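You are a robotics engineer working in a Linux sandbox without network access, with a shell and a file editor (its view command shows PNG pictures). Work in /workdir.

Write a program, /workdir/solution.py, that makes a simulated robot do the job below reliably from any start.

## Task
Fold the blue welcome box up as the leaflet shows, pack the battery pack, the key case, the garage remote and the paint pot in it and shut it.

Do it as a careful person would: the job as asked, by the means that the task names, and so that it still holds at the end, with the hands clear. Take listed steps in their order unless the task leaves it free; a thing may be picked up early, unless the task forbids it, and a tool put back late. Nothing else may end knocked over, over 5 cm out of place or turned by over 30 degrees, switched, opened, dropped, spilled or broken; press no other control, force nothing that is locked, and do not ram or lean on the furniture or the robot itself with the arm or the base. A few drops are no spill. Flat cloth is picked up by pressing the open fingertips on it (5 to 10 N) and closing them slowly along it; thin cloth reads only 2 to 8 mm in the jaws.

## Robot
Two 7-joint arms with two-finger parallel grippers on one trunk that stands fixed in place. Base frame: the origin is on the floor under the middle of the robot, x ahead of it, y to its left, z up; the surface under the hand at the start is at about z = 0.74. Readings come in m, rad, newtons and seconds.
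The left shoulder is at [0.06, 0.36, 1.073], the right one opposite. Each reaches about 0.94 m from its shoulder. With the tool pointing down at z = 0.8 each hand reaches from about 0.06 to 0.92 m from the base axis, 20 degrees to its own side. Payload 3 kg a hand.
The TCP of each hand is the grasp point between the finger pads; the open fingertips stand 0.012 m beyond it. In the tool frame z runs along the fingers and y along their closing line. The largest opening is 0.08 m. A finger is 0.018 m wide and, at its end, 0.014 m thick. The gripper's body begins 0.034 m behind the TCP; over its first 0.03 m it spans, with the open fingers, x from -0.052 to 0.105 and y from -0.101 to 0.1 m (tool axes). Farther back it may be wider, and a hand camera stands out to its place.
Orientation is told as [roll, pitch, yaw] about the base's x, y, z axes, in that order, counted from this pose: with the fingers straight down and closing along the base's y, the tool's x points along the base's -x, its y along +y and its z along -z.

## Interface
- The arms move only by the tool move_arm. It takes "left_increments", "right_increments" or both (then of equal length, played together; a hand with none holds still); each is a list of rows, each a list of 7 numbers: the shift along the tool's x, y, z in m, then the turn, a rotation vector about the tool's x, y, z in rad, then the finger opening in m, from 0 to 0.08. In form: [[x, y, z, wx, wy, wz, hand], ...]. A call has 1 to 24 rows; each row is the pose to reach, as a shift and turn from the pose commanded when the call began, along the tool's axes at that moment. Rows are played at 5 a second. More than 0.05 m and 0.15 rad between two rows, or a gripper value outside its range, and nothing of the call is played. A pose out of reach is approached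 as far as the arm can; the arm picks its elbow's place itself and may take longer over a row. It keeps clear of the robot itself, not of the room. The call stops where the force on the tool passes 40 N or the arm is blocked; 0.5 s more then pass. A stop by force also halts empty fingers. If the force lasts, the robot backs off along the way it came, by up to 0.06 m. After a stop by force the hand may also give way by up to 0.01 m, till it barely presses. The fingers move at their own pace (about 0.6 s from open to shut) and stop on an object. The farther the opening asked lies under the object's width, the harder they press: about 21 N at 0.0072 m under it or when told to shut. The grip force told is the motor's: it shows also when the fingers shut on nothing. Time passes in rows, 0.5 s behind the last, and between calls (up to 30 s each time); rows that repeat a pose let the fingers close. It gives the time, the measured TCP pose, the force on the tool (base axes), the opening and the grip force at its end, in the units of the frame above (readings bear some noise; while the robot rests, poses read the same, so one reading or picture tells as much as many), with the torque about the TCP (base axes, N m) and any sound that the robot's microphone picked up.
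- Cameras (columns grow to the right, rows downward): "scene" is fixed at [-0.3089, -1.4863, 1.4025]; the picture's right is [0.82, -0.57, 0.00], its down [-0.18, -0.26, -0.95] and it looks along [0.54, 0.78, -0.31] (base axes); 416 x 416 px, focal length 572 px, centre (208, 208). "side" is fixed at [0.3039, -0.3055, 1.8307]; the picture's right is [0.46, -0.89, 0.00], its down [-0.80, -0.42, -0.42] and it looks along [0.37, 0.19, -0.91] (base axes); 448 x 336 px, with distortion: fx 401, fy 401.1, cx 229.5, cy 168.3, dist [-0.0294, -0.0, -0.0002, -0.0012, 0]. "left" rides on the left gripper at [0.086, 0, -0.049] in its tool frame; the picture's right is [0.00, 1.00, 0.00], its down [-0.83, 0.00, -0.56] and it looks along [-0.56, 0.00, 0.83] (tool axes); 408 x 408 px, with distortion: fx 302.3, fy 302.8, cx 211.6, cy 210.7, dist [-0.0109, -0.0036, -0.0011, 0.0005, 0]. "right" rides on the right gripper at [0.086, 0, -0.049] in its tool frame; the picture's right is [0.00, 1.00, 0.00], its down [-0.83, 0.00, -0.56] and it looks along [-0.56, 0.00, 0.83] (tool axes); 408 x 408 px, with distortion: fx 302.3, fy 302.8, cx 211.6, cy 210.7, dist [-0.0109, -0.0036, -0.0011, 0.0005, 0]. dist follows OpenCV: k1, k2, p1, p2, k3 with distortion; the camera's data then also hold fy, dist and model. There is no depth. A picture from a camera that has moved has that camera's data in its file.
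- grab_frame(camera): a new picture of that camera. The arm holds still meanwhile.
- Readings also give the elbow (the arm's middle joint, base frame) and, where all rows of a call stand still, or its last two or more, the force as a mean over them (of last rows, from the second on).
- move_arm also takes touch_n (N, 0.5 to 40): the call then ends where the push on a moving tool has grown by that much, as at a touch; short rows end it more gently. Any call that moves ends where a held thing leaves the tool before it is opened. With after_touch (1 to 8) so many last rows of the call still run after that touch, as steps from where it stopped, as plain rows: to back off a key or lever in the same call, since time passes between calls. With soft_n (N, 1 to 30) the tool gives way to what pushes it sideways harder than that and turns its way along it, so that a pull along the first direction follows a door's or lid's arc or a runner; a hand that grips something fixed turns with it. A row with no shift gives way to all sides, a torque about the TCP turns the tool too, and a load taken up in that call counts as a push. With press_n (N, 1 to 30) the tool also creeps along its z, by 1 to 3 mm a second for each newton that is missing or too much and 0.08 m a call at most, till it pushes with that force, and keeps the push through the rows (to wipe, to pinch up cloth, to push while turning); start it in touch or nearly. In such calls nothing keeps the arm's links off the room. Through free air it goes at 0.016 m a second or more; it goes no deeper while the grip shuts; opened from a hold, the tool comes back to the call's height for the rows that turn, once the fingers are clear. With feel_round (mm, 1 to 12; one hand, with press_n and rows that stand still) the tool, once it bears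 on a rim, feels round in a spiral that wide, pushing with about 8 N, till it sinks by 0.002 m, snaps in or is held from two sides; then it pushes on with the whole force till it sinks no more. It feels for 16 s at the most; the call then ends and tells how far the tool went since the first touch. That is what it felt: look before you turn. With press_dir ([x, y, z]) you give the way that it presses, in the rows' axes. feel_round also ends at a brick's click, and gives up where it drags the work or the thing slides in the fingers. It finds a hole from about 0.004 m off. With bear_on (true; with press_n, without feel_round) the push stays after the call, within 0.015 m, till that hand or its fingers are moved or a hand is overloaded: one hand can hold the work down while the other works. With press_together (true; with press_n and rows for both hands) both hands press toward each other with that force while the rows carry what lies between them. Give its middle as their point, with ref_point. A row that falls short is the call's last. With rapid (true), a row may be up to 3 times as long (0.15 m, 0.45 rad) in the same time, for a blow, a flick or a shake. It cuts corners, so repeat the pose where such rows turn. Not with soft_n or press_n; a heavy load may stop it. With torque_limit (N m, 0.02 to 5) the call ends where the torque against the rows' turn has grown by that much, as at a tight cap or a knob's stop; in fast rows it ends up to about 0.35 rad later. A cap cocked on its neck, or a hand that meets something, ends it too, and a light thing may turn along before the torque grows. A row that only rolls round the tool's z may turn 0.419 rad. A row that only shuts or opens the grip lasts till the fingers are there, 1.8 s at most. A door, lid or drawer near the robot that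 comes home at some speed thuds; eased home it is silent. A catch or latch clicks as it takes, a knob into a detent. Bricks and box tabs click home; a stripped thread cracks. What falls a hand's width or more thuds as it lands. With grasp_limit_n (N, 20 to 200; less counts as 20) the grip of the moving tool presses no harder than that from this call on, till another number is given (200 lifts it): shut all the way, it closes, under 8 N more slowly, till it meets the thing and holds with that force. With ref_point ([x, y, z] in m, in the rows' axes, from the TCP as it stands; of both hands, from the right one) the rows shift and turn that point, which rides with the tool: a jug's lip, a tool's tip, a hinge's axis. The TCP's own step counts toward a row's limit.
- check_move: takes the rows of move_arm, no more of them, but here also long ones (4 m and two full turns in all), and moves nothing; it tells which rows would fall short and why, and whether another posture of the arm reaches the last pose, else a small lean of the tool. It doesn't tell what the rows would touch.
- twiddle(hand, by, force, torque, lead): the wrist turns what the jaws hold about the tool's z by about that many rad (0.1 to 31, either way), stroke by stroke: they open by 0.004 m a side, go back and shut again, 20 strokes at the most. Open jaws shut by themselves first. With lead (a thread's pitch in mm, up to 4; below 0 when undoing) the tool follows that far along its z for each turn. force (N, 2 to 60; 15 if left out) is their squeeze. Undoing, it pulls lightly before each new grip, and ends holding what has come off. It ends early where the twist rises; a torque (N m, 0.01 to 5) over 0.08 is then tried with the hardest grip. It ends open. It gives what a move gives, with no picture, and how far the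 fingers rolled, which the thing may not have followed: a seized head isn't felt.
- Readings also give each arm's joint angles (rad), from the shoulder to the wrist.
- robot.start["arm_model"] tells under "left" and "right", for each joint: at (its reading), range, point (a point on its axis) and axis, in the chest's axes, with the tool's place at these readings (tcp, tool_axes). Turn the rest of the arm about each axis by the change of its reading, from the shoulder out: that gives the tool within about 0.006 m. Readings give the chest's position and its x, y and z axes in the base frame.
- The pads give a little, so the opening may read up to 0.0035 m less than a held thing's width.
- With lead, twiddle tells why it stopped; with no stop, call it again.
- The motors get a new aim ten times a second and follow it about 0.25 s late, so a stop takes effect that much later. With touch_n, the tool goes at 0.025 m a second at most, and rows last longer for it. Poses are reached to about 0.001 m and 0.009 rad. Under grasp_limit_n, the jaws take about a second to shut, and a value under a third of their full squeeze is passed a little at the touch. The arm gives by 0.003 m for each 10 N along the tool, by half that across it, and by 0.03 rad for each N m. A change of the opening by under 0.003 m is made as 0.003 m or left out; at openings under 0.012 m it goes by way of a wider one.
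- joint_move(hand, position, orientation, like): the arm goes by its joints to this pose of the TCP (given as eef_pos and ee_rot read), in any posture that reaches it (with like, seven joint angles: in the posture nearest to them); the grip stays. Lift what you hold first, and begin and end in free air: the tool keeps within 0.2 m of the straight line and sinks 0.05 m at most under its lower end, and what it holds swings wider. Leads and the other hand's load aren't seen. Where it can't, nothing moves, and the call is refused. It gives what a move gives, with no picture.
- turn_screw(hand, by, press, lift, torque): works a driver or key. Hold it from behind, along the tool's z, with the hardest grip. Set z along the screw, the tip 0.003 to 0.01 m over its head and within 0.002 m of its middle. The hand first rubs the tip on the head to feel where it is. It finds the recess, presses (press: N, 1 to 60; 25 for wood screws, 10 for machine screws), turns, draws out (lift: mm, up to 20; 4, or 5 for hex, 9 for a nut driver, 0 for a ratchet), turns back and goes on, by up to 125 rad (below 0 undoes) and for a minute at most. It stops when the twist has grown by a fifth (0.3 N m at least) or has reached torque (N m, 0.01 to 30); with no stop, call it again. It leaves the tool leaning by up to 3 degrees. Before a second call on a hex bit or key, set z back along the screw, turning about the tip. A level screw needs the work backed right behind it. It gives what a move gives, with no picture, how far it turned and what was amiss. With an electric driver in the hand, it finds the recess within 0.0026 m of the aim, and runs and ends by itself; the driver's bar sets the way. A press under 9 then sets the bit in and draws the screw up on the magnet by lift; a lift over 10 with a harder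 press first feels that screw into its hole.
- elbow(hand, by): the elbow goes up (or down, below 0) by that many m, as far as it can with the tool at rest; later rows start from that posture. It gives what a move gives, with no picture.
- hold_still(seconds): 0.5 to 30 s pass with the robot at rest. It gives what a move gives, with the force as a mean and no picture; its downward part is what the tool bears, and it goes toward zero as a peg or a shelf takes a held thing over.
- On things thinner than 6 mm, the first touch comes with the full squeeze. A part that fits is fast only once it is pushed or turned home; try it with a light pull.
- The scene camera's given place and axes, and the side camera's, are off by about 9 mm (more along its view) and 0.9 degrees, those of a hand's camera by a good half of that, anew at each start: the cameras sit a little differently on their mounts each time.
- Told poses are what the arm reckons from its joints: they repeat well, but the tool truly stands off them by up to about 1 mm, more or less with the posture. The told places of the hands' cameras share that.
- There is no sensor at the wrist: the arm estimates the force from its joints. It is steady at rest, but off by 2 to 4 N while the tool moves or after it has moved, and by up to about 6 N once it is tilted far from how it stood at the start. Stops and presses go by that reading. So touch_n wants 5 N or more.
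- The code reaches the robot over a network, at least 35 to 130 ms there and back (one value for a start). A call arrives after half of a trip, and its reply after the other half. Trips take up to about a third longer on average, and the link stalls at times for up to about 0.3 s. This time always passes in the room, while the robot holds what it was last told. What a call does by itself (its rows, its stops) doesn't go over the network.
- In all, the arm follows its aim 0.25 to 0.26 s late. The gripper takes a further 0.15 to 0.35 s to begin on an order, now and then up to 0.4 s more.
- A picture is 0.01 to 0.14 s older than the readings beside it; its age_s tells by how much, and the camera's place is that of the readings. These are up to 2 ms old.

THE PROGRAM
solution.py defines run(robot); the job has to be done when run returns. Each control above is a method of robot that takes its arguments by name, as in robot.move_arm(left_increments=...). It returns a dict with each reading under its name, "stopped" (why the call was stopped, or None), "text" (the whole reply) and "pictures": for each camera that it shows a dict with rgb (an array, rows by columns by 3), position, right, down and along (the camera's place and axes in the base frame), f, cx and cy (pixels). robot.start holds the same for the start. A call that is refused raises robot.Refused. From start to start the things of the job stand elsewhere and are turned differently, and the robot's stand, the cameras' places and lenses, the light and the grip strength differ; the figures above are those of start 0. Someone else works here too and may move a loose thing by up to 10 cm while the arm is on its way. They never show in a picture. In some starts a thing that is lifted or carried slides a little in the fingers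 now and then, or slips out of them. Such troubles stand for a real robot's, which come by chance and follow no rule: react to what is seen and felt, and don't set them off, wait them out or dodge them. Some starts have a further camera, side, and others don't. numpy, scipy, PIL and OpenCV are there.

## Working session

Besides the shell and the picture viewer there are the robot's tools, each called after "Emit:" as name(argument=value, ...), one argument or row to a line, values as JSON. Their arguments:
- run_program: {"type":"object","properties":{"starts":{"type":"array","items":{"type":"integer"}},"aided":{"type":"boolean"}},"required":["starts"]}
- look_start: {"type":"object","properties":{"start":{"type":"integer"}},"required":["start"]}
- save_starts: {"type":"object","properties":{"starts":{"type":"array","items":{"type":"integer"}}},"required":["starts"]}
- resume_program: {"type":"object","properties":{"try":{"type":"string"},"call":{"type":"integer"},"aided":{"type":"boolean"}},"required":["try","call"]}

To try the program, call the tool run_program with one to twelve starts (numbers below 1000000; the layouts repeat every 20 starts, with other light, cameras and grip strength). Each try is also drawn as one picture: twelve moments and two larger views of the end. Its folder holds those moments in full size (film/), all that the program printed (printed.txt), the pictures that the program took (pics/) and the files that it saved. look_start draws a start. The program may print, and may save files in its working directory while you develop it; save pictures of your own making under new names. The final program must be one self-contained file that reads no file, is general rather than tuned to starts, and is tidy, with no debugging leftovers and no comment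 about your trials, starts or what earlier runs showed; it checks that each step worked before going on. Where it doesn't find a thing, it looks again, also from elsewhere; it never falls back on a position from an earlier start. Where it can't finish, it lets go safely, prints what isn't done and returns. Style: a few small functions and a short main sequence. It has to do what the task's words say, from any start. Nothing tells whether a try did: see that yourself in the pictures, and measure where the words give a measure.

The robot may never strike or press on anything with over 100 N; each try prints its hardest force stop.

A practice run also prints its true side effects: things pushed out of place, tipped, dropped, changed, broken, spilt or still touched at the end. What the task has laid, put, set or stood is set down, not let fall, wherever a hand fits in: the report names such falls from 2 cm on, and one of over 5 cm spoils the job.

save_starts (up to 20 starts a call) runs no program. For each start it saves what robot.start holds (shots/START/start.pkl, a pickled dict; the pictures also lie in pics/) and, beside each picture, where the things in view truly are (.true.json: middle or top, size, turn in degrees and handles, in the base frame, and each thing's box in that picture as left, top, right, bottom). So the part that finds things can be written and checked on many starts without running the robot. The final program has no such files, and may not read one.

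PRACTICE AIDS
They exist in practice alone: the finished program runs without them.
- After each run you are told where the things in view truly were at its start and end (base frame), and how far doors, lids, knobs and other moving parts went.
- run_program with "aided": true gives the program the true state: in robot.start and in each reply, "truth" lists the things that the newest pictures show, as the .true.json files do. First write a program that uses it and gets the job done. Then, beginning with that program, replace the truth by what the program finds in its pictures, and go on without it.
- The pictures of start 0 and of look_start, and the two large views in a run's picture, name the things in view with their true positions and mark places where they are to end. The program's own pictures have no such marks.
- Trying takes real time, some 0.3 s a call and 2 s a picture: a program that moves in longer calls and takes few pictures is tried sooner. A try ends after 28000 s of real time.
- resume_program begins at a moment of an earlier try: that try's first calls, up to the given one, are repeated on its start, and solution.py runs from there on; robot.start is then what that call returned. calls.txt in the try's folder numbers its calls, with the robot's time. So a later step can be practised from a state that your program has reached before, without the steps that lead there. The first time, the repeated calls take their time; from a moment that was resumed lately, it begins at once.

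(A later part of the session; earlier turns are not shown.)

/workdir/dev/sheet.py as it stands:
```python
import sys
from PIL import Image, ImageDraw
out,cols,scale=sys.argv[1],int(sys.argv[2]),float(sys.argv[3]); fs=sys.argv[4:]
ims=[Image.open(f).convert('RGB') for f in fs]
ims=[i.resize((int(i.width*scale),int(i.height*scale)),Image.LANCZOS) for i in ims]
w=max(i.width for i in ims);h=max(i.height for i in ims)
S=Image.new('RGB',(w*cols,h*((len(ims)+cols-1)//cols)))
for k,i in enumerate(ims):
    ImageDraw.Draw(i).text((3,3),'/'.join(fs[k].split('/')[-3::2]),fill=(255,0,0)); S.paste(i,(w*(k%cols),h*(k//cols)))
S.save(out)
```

```bash
cd /workdir; ls runs/033_start20/pics; cat runs/033_start33/log.txt; python3 dev/sheet.py /tmp/a.png 8 0.48 $(for n in 20 22 24 26 32 37; do ls runs/033_start$n/pics/*.png | grep -v /000_; done)
```

```text
000_left.json
000_left.png
000_right.json
000_right.png
000_scene.json
000_scene.png
000_side.json
000_side.png
002_left.json
002_left.png
003_right.json
003_right.png
005_left.json
005_left.png
006_right.json
006_right.png
009_left.json
009_left.png
010_right.json
010_right.png
012_left.json
012_left.png
013_right.json
013_right.png
left [ 0.1 -0.4 -0. ] [-0.06 -0.16 -0.1 ] [-0.0118, 0.3699, 1.391]
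right [-0.2 -0.2 -0. ] [ 0.   -0.1   0.09] [0.053, -0.343, 1.399]
left [ 0.4 -0.5 -0. ] [ 0.    0.13 -0.  ] [0.0541, 0.3381, 1.399]
right [-0.3  0.4 -0. ] [ 0.08  0.06 -0.13] [-0.011, -0.3771, 1.3909]
left [ 0.1  0.5 -0.4] [-0.04  0.12 -0.09] [0.1649, 0.3109, 1.3788]
right [-0.  -0.3 -0.3] [-0.22  0.11 -0.01] [0.2102, -0.3219, 1.361]
left [ 0.   0.6 -0.3] [ 0.22  0.07 -0.15] [0.2131, 0.3111, 1.3569]
right [-0.3 -0.4 -0.4] [ 0.04 -0.13  0.19] [0.242, -0.332, 1.3429]
```

View /tmp/a.png

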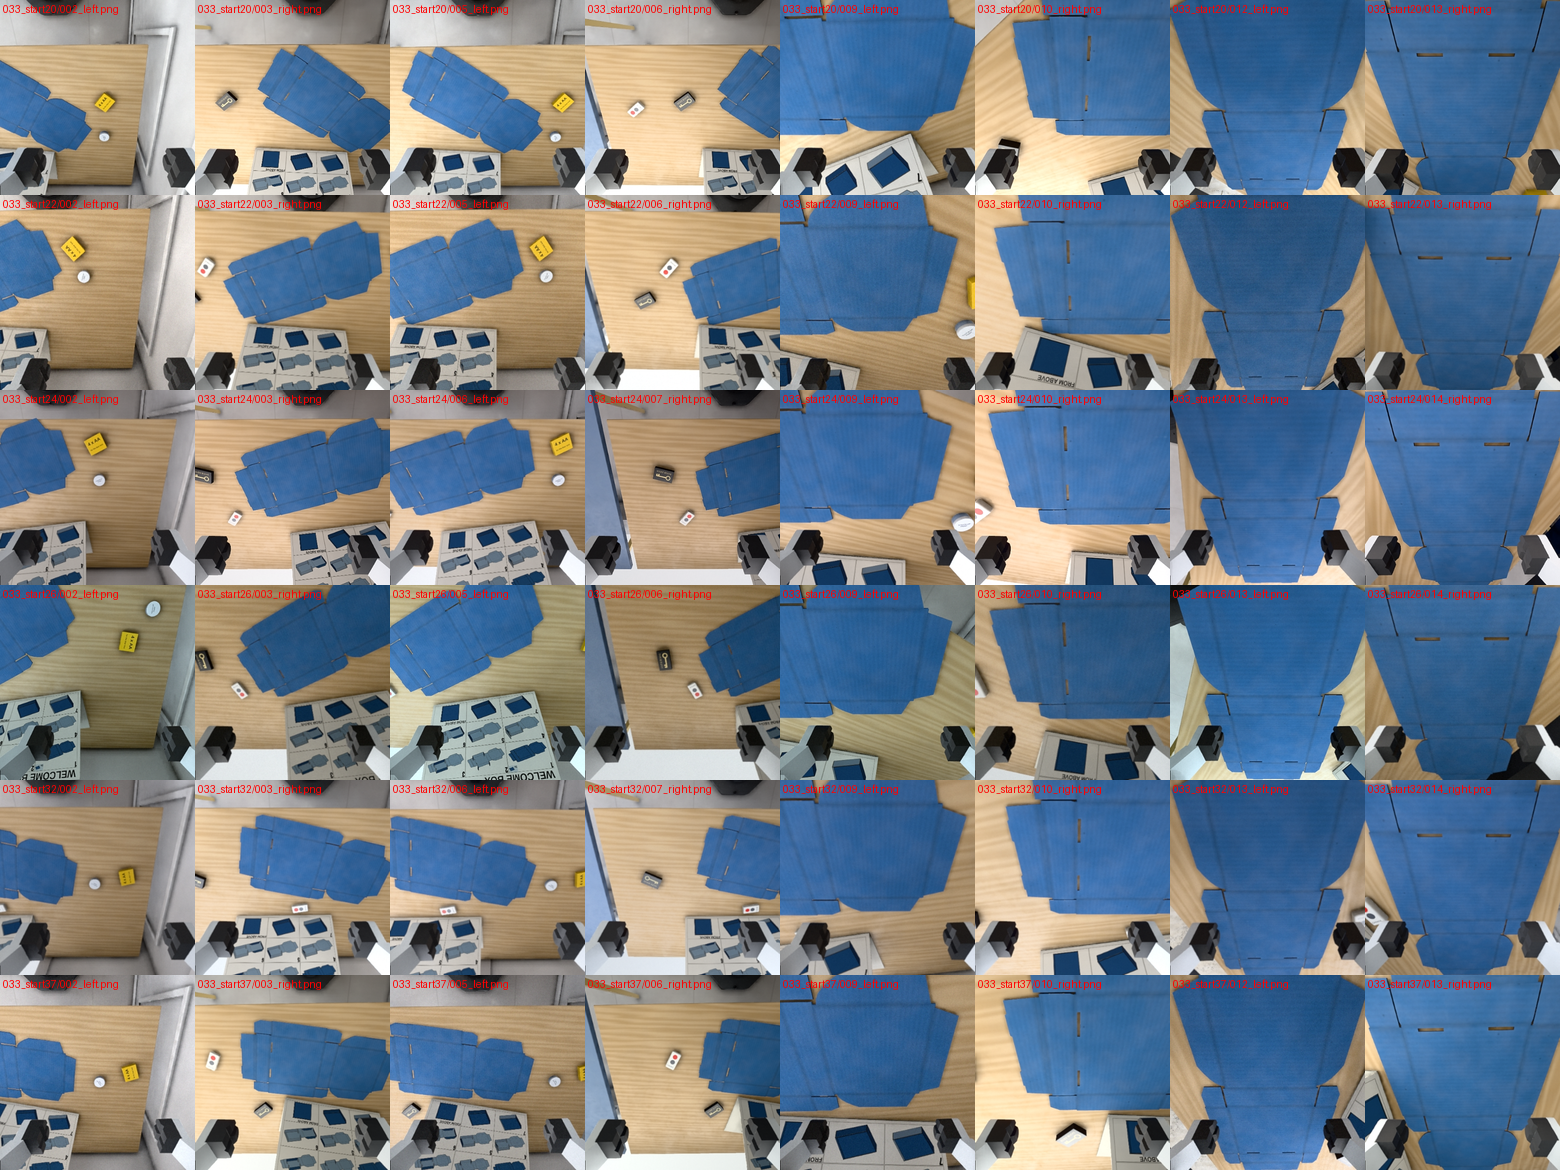

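```bash
cd /workdir && ls && ls dev src && cat src/a_motion.py
```

```text
dev
pics
runs
shots
solution.py
src
start0
tmp
dev:
e1.py
e10.py
e11.py
e12.py
e13.py
e14.py
e15.py
e16.py
e17.py
e18.py
e19.py
e2.py
e20.py
e21.py
e3.py
e4.py
e5.py
e6.py
e7.py
e8.py
e9.py
geom.py
layouts.py
lib0.py
lib1.py
lib2.py
lib3.py
lib4.py
lib5.py
lib6.py
lib7.py
lib8.py
outline.py
sheet.py
summ.py
true_poses.npy
vis0.py

src:
a_motion.py
"""Fold the blue welcome box, pack the four things in it and shut it.

Lengths are in mm and angles in degrees; heights count from the table top.
A hand's pose is (middle between its fingertips, tool axes, finger opening).
"""
import cv2
import numpy as np
from scipy.optimize import least_squares
from scipy.spatial.transform import Rotation

X, Y, Z = np.eye(3)
DOWN = np.diag([-1.0, 1.0, -1.0])
TABLE = 740.0
TIP = 12.0  # from the TCP to the fingertips
HALF_WIDTH = 8.8  # of a finger
THICKNESS = 14.0  # of a finger
SIDE = {"left": 1, "right": -1}


class Failure(Exception):
    """A step could not be done."""


def rot(axis, angle):
    return Rotation.from_rotvec(np.radians(angle) * np.asarray(axis, float)).as_matrix()


def vec(*values):
    return np.array(values, float)


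def ramp(value, *knots):
    """Piecewise linear function through the given (value, result) pairs."""
    return np.interp(value, *zip(*knots))


# ---------------------------------------------------------------- motion


class Arms:
    """Turns absolute poses into the relative rows of move_arm."""

    def __init__(self, robot):
        self.robot, self.reply = robot, robot.start
        self.aim, self.readings = {}, {}
        for hand in SIDE:
            self.resync(hand, 80)

    def measured(self, hand):
        axes = Rotation.from_euler("xyz", self.reply[hand + "_ee_rot"]).as_matrix() @ DOWN
        return 1000 * np.array(self.reply[hand + "_eef_pos"]) - TABLE * Z + TIP * axes[:, 2], axes

    def gap(self, hand):
        return 1000 * self.reply[hand + "_finger_gap"]

    def give(self, hand):
        """How far something pushes the fingertips off their aim."""
        return self.measured(hand)[0] - self.aim[hand][0]

    def resync(self, hand, gap):
        self.aim[hand], self.readings[hand] = (*self.measured(hand), gap), 1

    def trim(self, hand):
        """Corrects the reckoned aim by a reading that was taken in free air."""
        (place, axes, gap), (true_place, true_axes) = self.aim[hand], self.measured(hand)
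        self.readings[hand] += 1
        turn = Rotation.from_matrix(true_axes @ axes.T).as_rotvec() / self.readings[hand]
        place = place + (true_place - place) / min(self.readings[hand], 3)
        self.aim[hand] = place, Rotation.from_rotvec(turn).as_matrix() @ axes, gap

    def row(self, hand, pose):
        (origin, frame, _), (place, axes, gap) = self.aim[hand], pose
        shift = frame.T @ (place - origin - TIP * (axes - frame)[:, 2]) / 1000
        return np.r_[shift, Rotation.from_matrix(frame.T @ axes).as_rotvec(), gap / 1000].tolist()

    def subdivide(self, paths, step):
        rows = {hand: [self.aim[hand]] for hand in paths}
        for goals in zip(*paths.values()):
            legs = [(rows[hand], *rows[hand][-1][:2], *goal) for hand, goal in zip(paths, goals)]
            legs = [(out, p, q - p, a, Rotation.from_matrix(a.T @ b).as_rotvec(), gap) for out, p, a, q, b, gap in legs]
            count = 1 + int(max(max(np.linalg.norm(leg[2]) / step, np.linalg.norm(leg[4]) / 0.14) for leg in legs))
            for out, place, shift, axes, turn, gap in legs:
                for part in np.arange(1, count + 1) / count:
                    out.append((place + part * shift, axes @ Rotation.from_rotvec(part * turn).as_matrix(), gap))
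        return {hand: poses[1:] for hand, poses in rows.items()}

    def move(self, paths, step=40):
        """Plays {hand: [poses]} together, at no more than step mm a row."""
        rows = self.subdivide(paths, step)
        while any(rows.values()):
            call = {hand + "_increments": [self.row(hand, pose) for pose in rows[hand][:24]] for hand in rows}
            self.reply = self.robot.move_arm(**call)
            stopped = self.reply["stopped"]
            short = [hand for hand in rows if hand + " hand out of reach" in self.reply["text"]]
            for hand in rows:
                self.aim[hand] = rows[hand][:24][-1]
                rows[hand] = rows[hand][24:]
                if stopped or hand in short:
                    self.resync(hand, self.aim[hand][2])
            if stopped or short:
                raise Failure(stopped or f"a pose is out of the {short[0]} hand's reach")

    def lift(self, height=120):
        """Raises both hands straight up."""
        self.move({hand: [(vec(*p[:2], max(p[2], height)), axes, gap)] for hand, (p, axes, gap) in self.aim.items()})

    def hover(self, poses):
        """Moves the hands through free air."""
        self.move({hand: [pose] for hand, pose in poses.items()})
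        for hand in poses:
            self.trim(hand)
```

```bash
cd /workdir && cat dev/lib1.py dev/lib2.py dev/lib3.py
```

```text
class Box:
    def __init__(s, r, x, y, yaw):
        s.r = r; s.O = np.array([x, y, 0.74]); s.B = rot(Z, yaw); s.dz = {'left': 0.0, 'right': 0.0}
    def W(s, h, p):
        return s.O + s.B @ (np.array(p, float) + [0, 0, 12 + s.dz[h]]) / 1000
    def loc(s, h, p):
        return s.B.T @ (p - s.O) * 1000 - [0, 0, 12 + s.dz[h]]
    def R(s, yaw): return s.B @ rot(Z, yaw) @ DOWN
    def log(s, tag, h):
        r = s.r
        f = lambda v, k: ','.join('%.*f' % (k, x) for x in v)
        print(tag, 't%.0f' % r.last['clock'], f(s.loc(h, r.cmd[h][0]), 0), 'd', f(s.loc(h, r.meas(h)[0]) - s.loc(h, r.cmd[h][0]), 1), 'F', f(s.B.T @ r.last[h + '_force'], 0), 'g%.1f' % (r.last[h + '_finger_gap'] * 1000), ang(r.last), *[e for e in extra(r.last) if not e.startswith('stops so')], file=LOG, flush=True)
    def go(s, step=40, hold=0, opts={}, **tg):
        return s.r.go(step=step / 1000, hold=hold, opts=opts, **{h: (s.W(h, p), s.r.cmd[h][1] if yaw is None else s.R(yaw), None if g is None else g / 1000) for h, (p, yaw, g) in tg.items()})
    def at(s, h): return s.loc(h, s.r.cmd[h][0])
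    def path(s, h, pts, gaps=None, **kw):
        return s.r.play({h: [(s.W(h, p), s.r.cmd[h][1], s.r.gap[h] if gaps is None else gaps[k] / 1000) for k, p in enumerate(pts)]}, **kw)
    def up(s, z=80):
        s.go(**{h: ([*s.at(h)[:2], max(z, s.at(h)[2])], None, None) for h in ('left', 'right')})
    def press(s, h, depth=6, z=3):
        p = s.at(h)
        s.go(**{h: ([p[0], p[1], z + 4], None, None)})
        s.go(step=3, **{h: ([p[0], p[1], z - depth], None, None)})
        s.dz[h] += s.loc(h, s.r.meas(h)[0])[2] - z
        s.log('press dz %.1f' % s.dz[h], h)
    def steer(s, h, H, u, L, w, stops, pre=2.8, zc=1.4, dth=6):
        H = np.array([*H, 1.5]); u = np.array([*u, 0.0])
        def C(th, rad):
            c, sn = np.cos(np.radians(th)), np.sin(np.radians(th))
            return H + rad * (u * c + Z * sn) + (zc - 1.5) * (Z * c - u * sn) + u * w
        s.go(**{h: (C(0, L + 4) + 8 * Z, None, None)})
        s.path(h, [C(0, L + 4) + 3 * Z, C(0, L + 4), C(0, L + 4), C(0, L + 2), C(0, L), C(0, L - pre / 2), C(0, L - pre)]); s.log('edge', h)
        a = 0
        for b in stops:
            s.path(h, [C(t, L - pre) for t in np.linspace(a, b, int(np.ceil((b - a) / dth)) + 1)[1:]]); s.log('arc %d' % b, h); a = b
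        s.path(h, [C(a, L), C(a, L + 3), C(a, L + 3) + 8 * Z, C(a, L + 3) + 20 * Z]); s.log('free', h)
LOG = open('log.txt', 'w')
FLAT = {'back wall': [(0, 120.8), (0, 96.5)], 'front wall': [(0, -120.9), (0, -96.5)], 'inner wall': [(0, -175), (0, -151.4)], 'lid': [(0, 236.3), (0, 144.6)], 'lid flap': [(0, 347.2), (0, 327.5)], 'wall top': [(0, -148.3), (0, -144.5)]}
for n, sg in (('left', -1), ('right', 1)):
    FLAT.update({n + ' back ear': [(sg * 115.5, 120.1), (sg * 116.3, 93.1)], n + ' front ear': [(sg * 115.6, -122.4), (sg * 116.3, -93.2)], n + ' lid wing': [(sg * 106, 239.4), (sg * 87, 236.4)], n + ' side': [(sg * 115.6, 0), (sg * 91.5, 0)]})
def true_pose(rep):
    A, Bq = [], []
    for n, t in parts(rep).items():
        if n in FLAT: A += FLAT[n]; Bq += [t['centre'][:2], t['pivot'][:2]]
    A = np.array(A) @ [1, 1j] / 1000; Bq = np.array(Bq) @ [1, 1j]
    w = np.sum((Bq - Bq.mean()) * np.conj(A - A.mean())); w /= abs(w); o = Bq.mean() - w * A.mean()
    return o.real, o.imag, np.degrees(np.angle(w))
def steer(s, h, H, u, L, w, stops, pre=2.0, zc=1.4, dth=6, keep=False):
    H = np.array([*H, 1.5]); u = np.array([*u, 0.0])
    def C(th, rad):
        c, sn = np.cos(np.radians(th)), np.sin(np.radians(th))
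        if th <= 90: return H + rad * (u * c + Z * sn) + (zc - 1.5) * (Z * c - u * sn) + u * w
        return H + rad * (u * c + Z * sn) - 1.5 * (Z * c - u * sn) + u * (w - zc - np.interp(th, [125, 160], [0, 4]))
    def rad(t): return L - np.interp(t, [100, 130], [pre, -1])
    s.go(**{h: (C(0, L + 5) + 8 * Z, None, None)})
    s.path(h, [C(0, L + 5) + 3 * Z, C(0, L + 5), C(0, L + 5), C(0, L + 2), C(0, L), C(0, L - pre / 2), C(0, L - pre)]); s.log('edge', h)
    a = 0
    for b in stops:
        s.path(h, [C(t, rad(t)) for t in np.linspace(a, b, int(np.ceil((b - a) / dth)) + 1)[1:]]); s.log('arc %d' % b, h); a = b
    if keep: return
    back = [C(t, L + 3) for t in np.arange(a - 10, 100, -12)] or [C(a, L), C(a, L + 3)]
    s.path(h, back + [back[-1] + 8 * Z, back[-1] + 20 * Z]); s.log('free', h)
Box.steer = steer
np.set_printoptions(suppress=True)
def cs(a): return np.cos(np.radians(a)), np.sin(np.radians(a))
def dev(s, h): return s.loc(h, s.r.meas(h)[0]) - s.at(h)
def steer(s, h, H, u, L, w, top, dwell=5, zc=0.8):
    H = np.array([*H, 1.5]); u = np.array([*u, 0.0]); pre = 3.5
    def C(th, ph, pv):
        c, sn = cs(th)
        p = H + (L - ph) * c * u + (L - pv) * sn * Z
        if th <= 90: return p + (zc - 1.5) * (Z * c - u * sn) + u * w
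        return p - 1.5 * (Z * c - u * sn) + u * (w - zc - np.interp(th, [125, 160], [0, 4]))
    def on(t):
        pv = np.interp(t, [100, 135], [3, 0])
        return C(t, pre if t < 90 else pv, pv)
    s.go(**{h: (C(0, -6, 0) + 8 * Z, None, None)})
    s.path(h, [C(0, -6, 0) + 3 * Z, C(0, -6, 0), C(0, -4, 0), C(0, -1, 0), C(0, pre / 2, 0), C(0, pre, 0)]); s.log('edge', h)
    for k in range(3):
        d = dev(s, h) @ u
        if d > 1.8: break
        pre += min(2.5, (2.5 - d) * 1.3); s.path(h, [C(0, pre, 0)]); s.log('edge', h)
    s.path(h, [on(t) for t in (1.5, 4, 7, 11, 15, 20, 25, 30, 36, 42, 48, 54, 60, 66, 72, 78, 84, 90)]); s.log('arc 90', h)
    if top > 90:
        s.path(h, [on(t) for t in np.linspace(90, top, int(np.ceil((top - 90) / 7)) + 1)[1:]] + [on(top)] * dwell); s.log('arc %d' % top, h)
    back = [C(t, -3, -3) for t in np.arange(top - 10, 100, -12)] or [C(top, 0, 0), C(top, -3, -3)]
    s.path(h, back + [back[-1] + 8 * Z, back[-1] + 20 * Z]); s.log('free', h)
Box.steer = steer
def ear_pt(sg, y, a, bb, sig):
    c, sn = cs(sig)
    return np.array([sg * (91.5 + a * c - bb * sn - 40), y, 1.5 + a * sn + bb * c])
def ears(robot, r, b):
    b.go(left=((-68, 70, 60), -90, 80), right=((-116, -120, 60), 90, 0))
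    robot.grab_frame(camera='right')
    b.press('left', 8); b.press('right', 3); b.go(right=((-116, -120, 15), None, None))
    b.steer('right', (-112, -93.2), (0, -1), 61.4, 8.8, 170)
    b.up(); b.go(left=((68, 70, 60), -90, 80), right=((116, -140, 80), 90, 0))
    b.press('left', 8); b.press('right', 3); b.go(right=((116, -140, 15), None, None))
    b.steer('right', (112, -93.2), (0, -1), 61.4, 8.8, 170, dwell=10)
    b.up(); b.go(left=((116, 120, 80), -90, 0), right=((33, -135, 80), 90, 80))
    robot.grab_frame(camera='left')
    b.press('right', 8); b.press('left', 3); b.go(left=((116, 120, 15), None, None))
    b.steer('left', (132, 93.1), (0, 1), 55.1, 8.8, 170, dwell=3)
    b.up(); b.go(left=((-132, 160, 80), -90, 0), right=((-33, -135, 80), 90, 80))
    robot.grab_frame(camera='left')
    b.press('right', 8)
    b.steer('left', (-132, 93.1), (0, 1), 55.1, 8.8, 170)
    b.up(80)
def sides(robot, r, b):
    b.go(left=((22, 48, 80), -90, 80), right=((-106, -93.2, 80), 90, 80))
    robot.grab_frame(camera='right')
    b.press('left', 8)
    for sg in (-1, 1):
        b.go(right=((sg * 106, -93.2, 29.5), 90, 80))
        for seg in ((0, 3, 7, 12, 18, 24, 30), range(36, 61, 6), (66, 72, 78, 84, 88, 91)):
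            b.path('right', [ear_pt(sg, -93.2, 46.5, 28, t) for t in seg]); b.log('side %d' % seg[-1], 'right')
        b.path('right', [b.at('right') - 3 * Z] * (10 if sg < 0 else 1)); b.log('pressed', 'right')
        if sg < 0:
            b.path('right', [ear_pt(sg, -93.2, 47, 28, t) for t in (88, 80, 70, 60, 50, 40)] + [ear_pt(sg, -93.2, 47, 28, 40) + 30 * Z]); b.log('free', 'right')
            b.up(80); b.go(left=((-22, 48, 80), -90, 80), right=((106, -93.2, 80), 90, 80)); robot.grab_frame(camera='right'); b.press('left', 8)
    b.go(left=((-22, 48, 80), -90, 80)); b.log('b off', 'right')
    p = ear_pt(-1, 93.1, 38.8, 50, 47)
    b.go(left=((p[0], p[1], 80), -90, 80))
    robot.grab_frame(camera='left')
    b.path('left', [p + 5 * Z, p, p - 1.5 * Z]); b.log('on ear', 'left')
    def pedal(t):
        return ear_pt(-1, 93.1, 38.8, 50, t) if t < 63 else ear_pt(-1, 93.1, 45, 37.5, t) + 14 * X
    for seg in ((51, 56, 61, 66, 71), (76, 81, 86, 90)):
        b.path('left', [pedal(t) - 1.5 * Z for t in seg]); b.log('pedal %d' % seg[-1], 'left')
    b.path('left', [pedal(90) - 5 * Z, pedal(90) - 9 * Z]); b.log('held', 'left')
    b.go(right=(b.at('right') + 35 * Z, None, None)); b.log('f off', 'left')
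    robot.grab_frame(camera='scene')
def e(a): c, sn = cs(a); return np.array([0, -c, sn])
def front(robot, r, b):
    b.go(right=((0, -220, 70), 0, 0))
    robot.grab_frame(camera='right')
    b.steer('right', (0, -151.4), (0, -1), 47.9, 14, 100, dwell=0)
    g = 32
    def C(al, be, ga):
        H2 = np.array([0, -96.5, 1.5]) + 48 * e(al) + 6.9 * e(al + be); psi = al + be + ga
        p = H2 + 1.5 * e(psi - 90) + (47.9 * e(psi) - 16 * Z if psi < 90 else 31.9 * e(psi))
        return p - (14 + g / 2) * Y
    b.go(right=(C(0, 0, 50) + [0, -10, 40], 0, g), hold=2); b.go(right=(C(0, 0, 50) + [0, -10, 0], 0, g)); b.log('behind', 'right')
    for seg in np.linspace(0, 1, 24).reshape(4, -1):
        b.path('right', [C(90 * t, 30 * t, 50 + 15 * t) for t in seg]); b.log('raise %.2f' % seg[-1], 'right')
    robot.grab_frame(camera='right')
    for z in (40, 30, 24):
        b.go(step=5, right=((0, -93, z), 0, g)); b.log('down', 'right')
    robot.grab_frame(camera='right')
    for g in (22, 14, 10, 6):
        b.go(hold=3, right=((0, -93, 24), 0, g)); b.log('pinch', 'right')
    robot.grab_frame(camera='right')
    b.go(hold=3, right=((0, -93, 24), 0, 25)); b.log('open', 'right')
    b.go(right=((0, -93, 80), 0, 25)); b.log('off', 'right')
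    b.up(); b.log('off', 'left')
    robot.grab_frame(camera='scene')
PARENT = {'inner wall': 'wall top', 'wall top': 'front wall', 'lid': 'back wall', 'lid flap': 'lid', 'left lid wing': 'lid', 'right lid wing': 'lid', 'left back ear': 'left side', 'left front ear': 'left side', 'right back ear': 'right side', 'right front ear': 'right side'}
def true_pose(rep):
    P = parts(rep); A, Bq = [], []
    def flat(n): return n is None or (n in P and abs(P[n]['now']) < 2 and flat(PARENT.get(n)))
    for n, t in P.items():
        if n in FLAT and flat(PARENT.get(n)):
            A.append(FLAT[n][1]); Bq.append(t['pivot'][:2])
            if flat(n): A.append(FLAT[n][0]); Bq.append(t['centre'][:2])
    if 'blue welcome box' in P: A.append((0, 0)); Bq.append(P['blue welcome box']['centre'][:2])
    if len(A) < 3: return (*P['blue welcome box']['centre'][:2], P['blue welcome box']['yaw'])
    A = np.array(A) @ [1, 1j] / 1000; Bq = np.array(Bq) @ [1, 1j]
    w = np.sum((Bq - Bq.mean()) * np.conj(A - A.mean())); w /= abs(w); o = Bq.mean() - w * A.mean()
    return o.real, o.imag, np.degrees(np.angle(w))
def relocate(b, rep):
    x, y, yaw = true_pose(rep); b.O = np.array([x, y, 0.74]); b.B = rot(Z, yaw)
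    print('pose %.4f %.4f %.2f' % (x, y, yaw), file=LOG, flush=True)
def e(a): c, sn = cs(a); return np.array([0, -c, sn])
def chain(al, be, ga, r=47.9, off=0):
    psi = al + be + ga
    return np.array([0, -96.5, 1.5]) + 48 * e(al) + 6.9 * e(al + be) + r * e(psi) + off * e(psi - 90)
def steer(s, h, H, u, L, w, top, dwell=5, zc=0.8, pv0=3):
    H = np.array([*H, 1.5]); u = np.array([*u, 0.0]); pre = 3.0
    def C(th, ph, pv):
        c, sn = cs(th)
        p = H + (L - ph) * c * u + (L - pv) * sn * Z
        if th <= 90: return p + (zc - 1.5) * (Z * c - u * sn) + u * w
        return p - 1.5 * (Z * c - u * sn) + u * (w - zc - np.interp(th, [125, 160], [0, 4]))
    def on(t):
        pv = np.interp(t, [100, 135], [pv0, 0])
        return C(t, pre if t < 90 else pv, pv) - Z * np.interp(t, [120, 170], [0, 4])
    s.go(**{h: (C(0, -6, 0) + 8 * Z, None, None)})
    s.path(h, [C(0, -6, 0) + 3 * Z, C(0, -6, 0), C(0, -4, 0), C(0, -1, 0), C(0, pre / 2, 0), C(0, pre, 0)]); s.log('edge', h)
    for k in range(3):
        d = dev(s, h) @ u
        if d > 1.5: break
        pre += min(2.5, (2.2 - d) * 1.3); s.path(h, [C(0, pre, 0)]); s.log('edge', h)
    for seg in ((1.5, 4, 7, 11, 15, 20, 25, 30), (36, 42, 48, 54, 60), (66, 72, 78), (84, 90)):
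        s.path(h, [on(t) for t in seg]); s.log('arc %d' % seg[-1], h)
    if top > 90:
        for seg in np.array_split(np.linspace(90, top, int(np.ceil((top - 90) / 7)) + 1)[1:], 3):
            s.path(h, [on(t) for t in seg]); s.log('arc %d' % seg[-1], h)
        s.path(h, [on(top)] * dwell)
    back = [C(t, -3, -3) for t in np.arange(top - 10, 100, -12)] or [C(top, 0, 0), C(top, -3, -3)]
    s.path(h, back + [back[-1] + 8 * Z, back[-1] + 20 * Z]); s.log('free', h)
Box.steer = steer
def trim(r):
    for h in ('left', 'right'): r.cmd[h] = (r.meas(h)[0], r.cmd[h][1])
def tip(b, h, p, yaw, lean, g):
    R = b.B @ rot(X, lean) @ rot(Z, yaw) @ DOWN
    return b.O + b.B @ (np.array(p, float) + [0, 0, b.dz[h]]) / 1000 - R[:, 2] * 0.012, R, g / 1000
```

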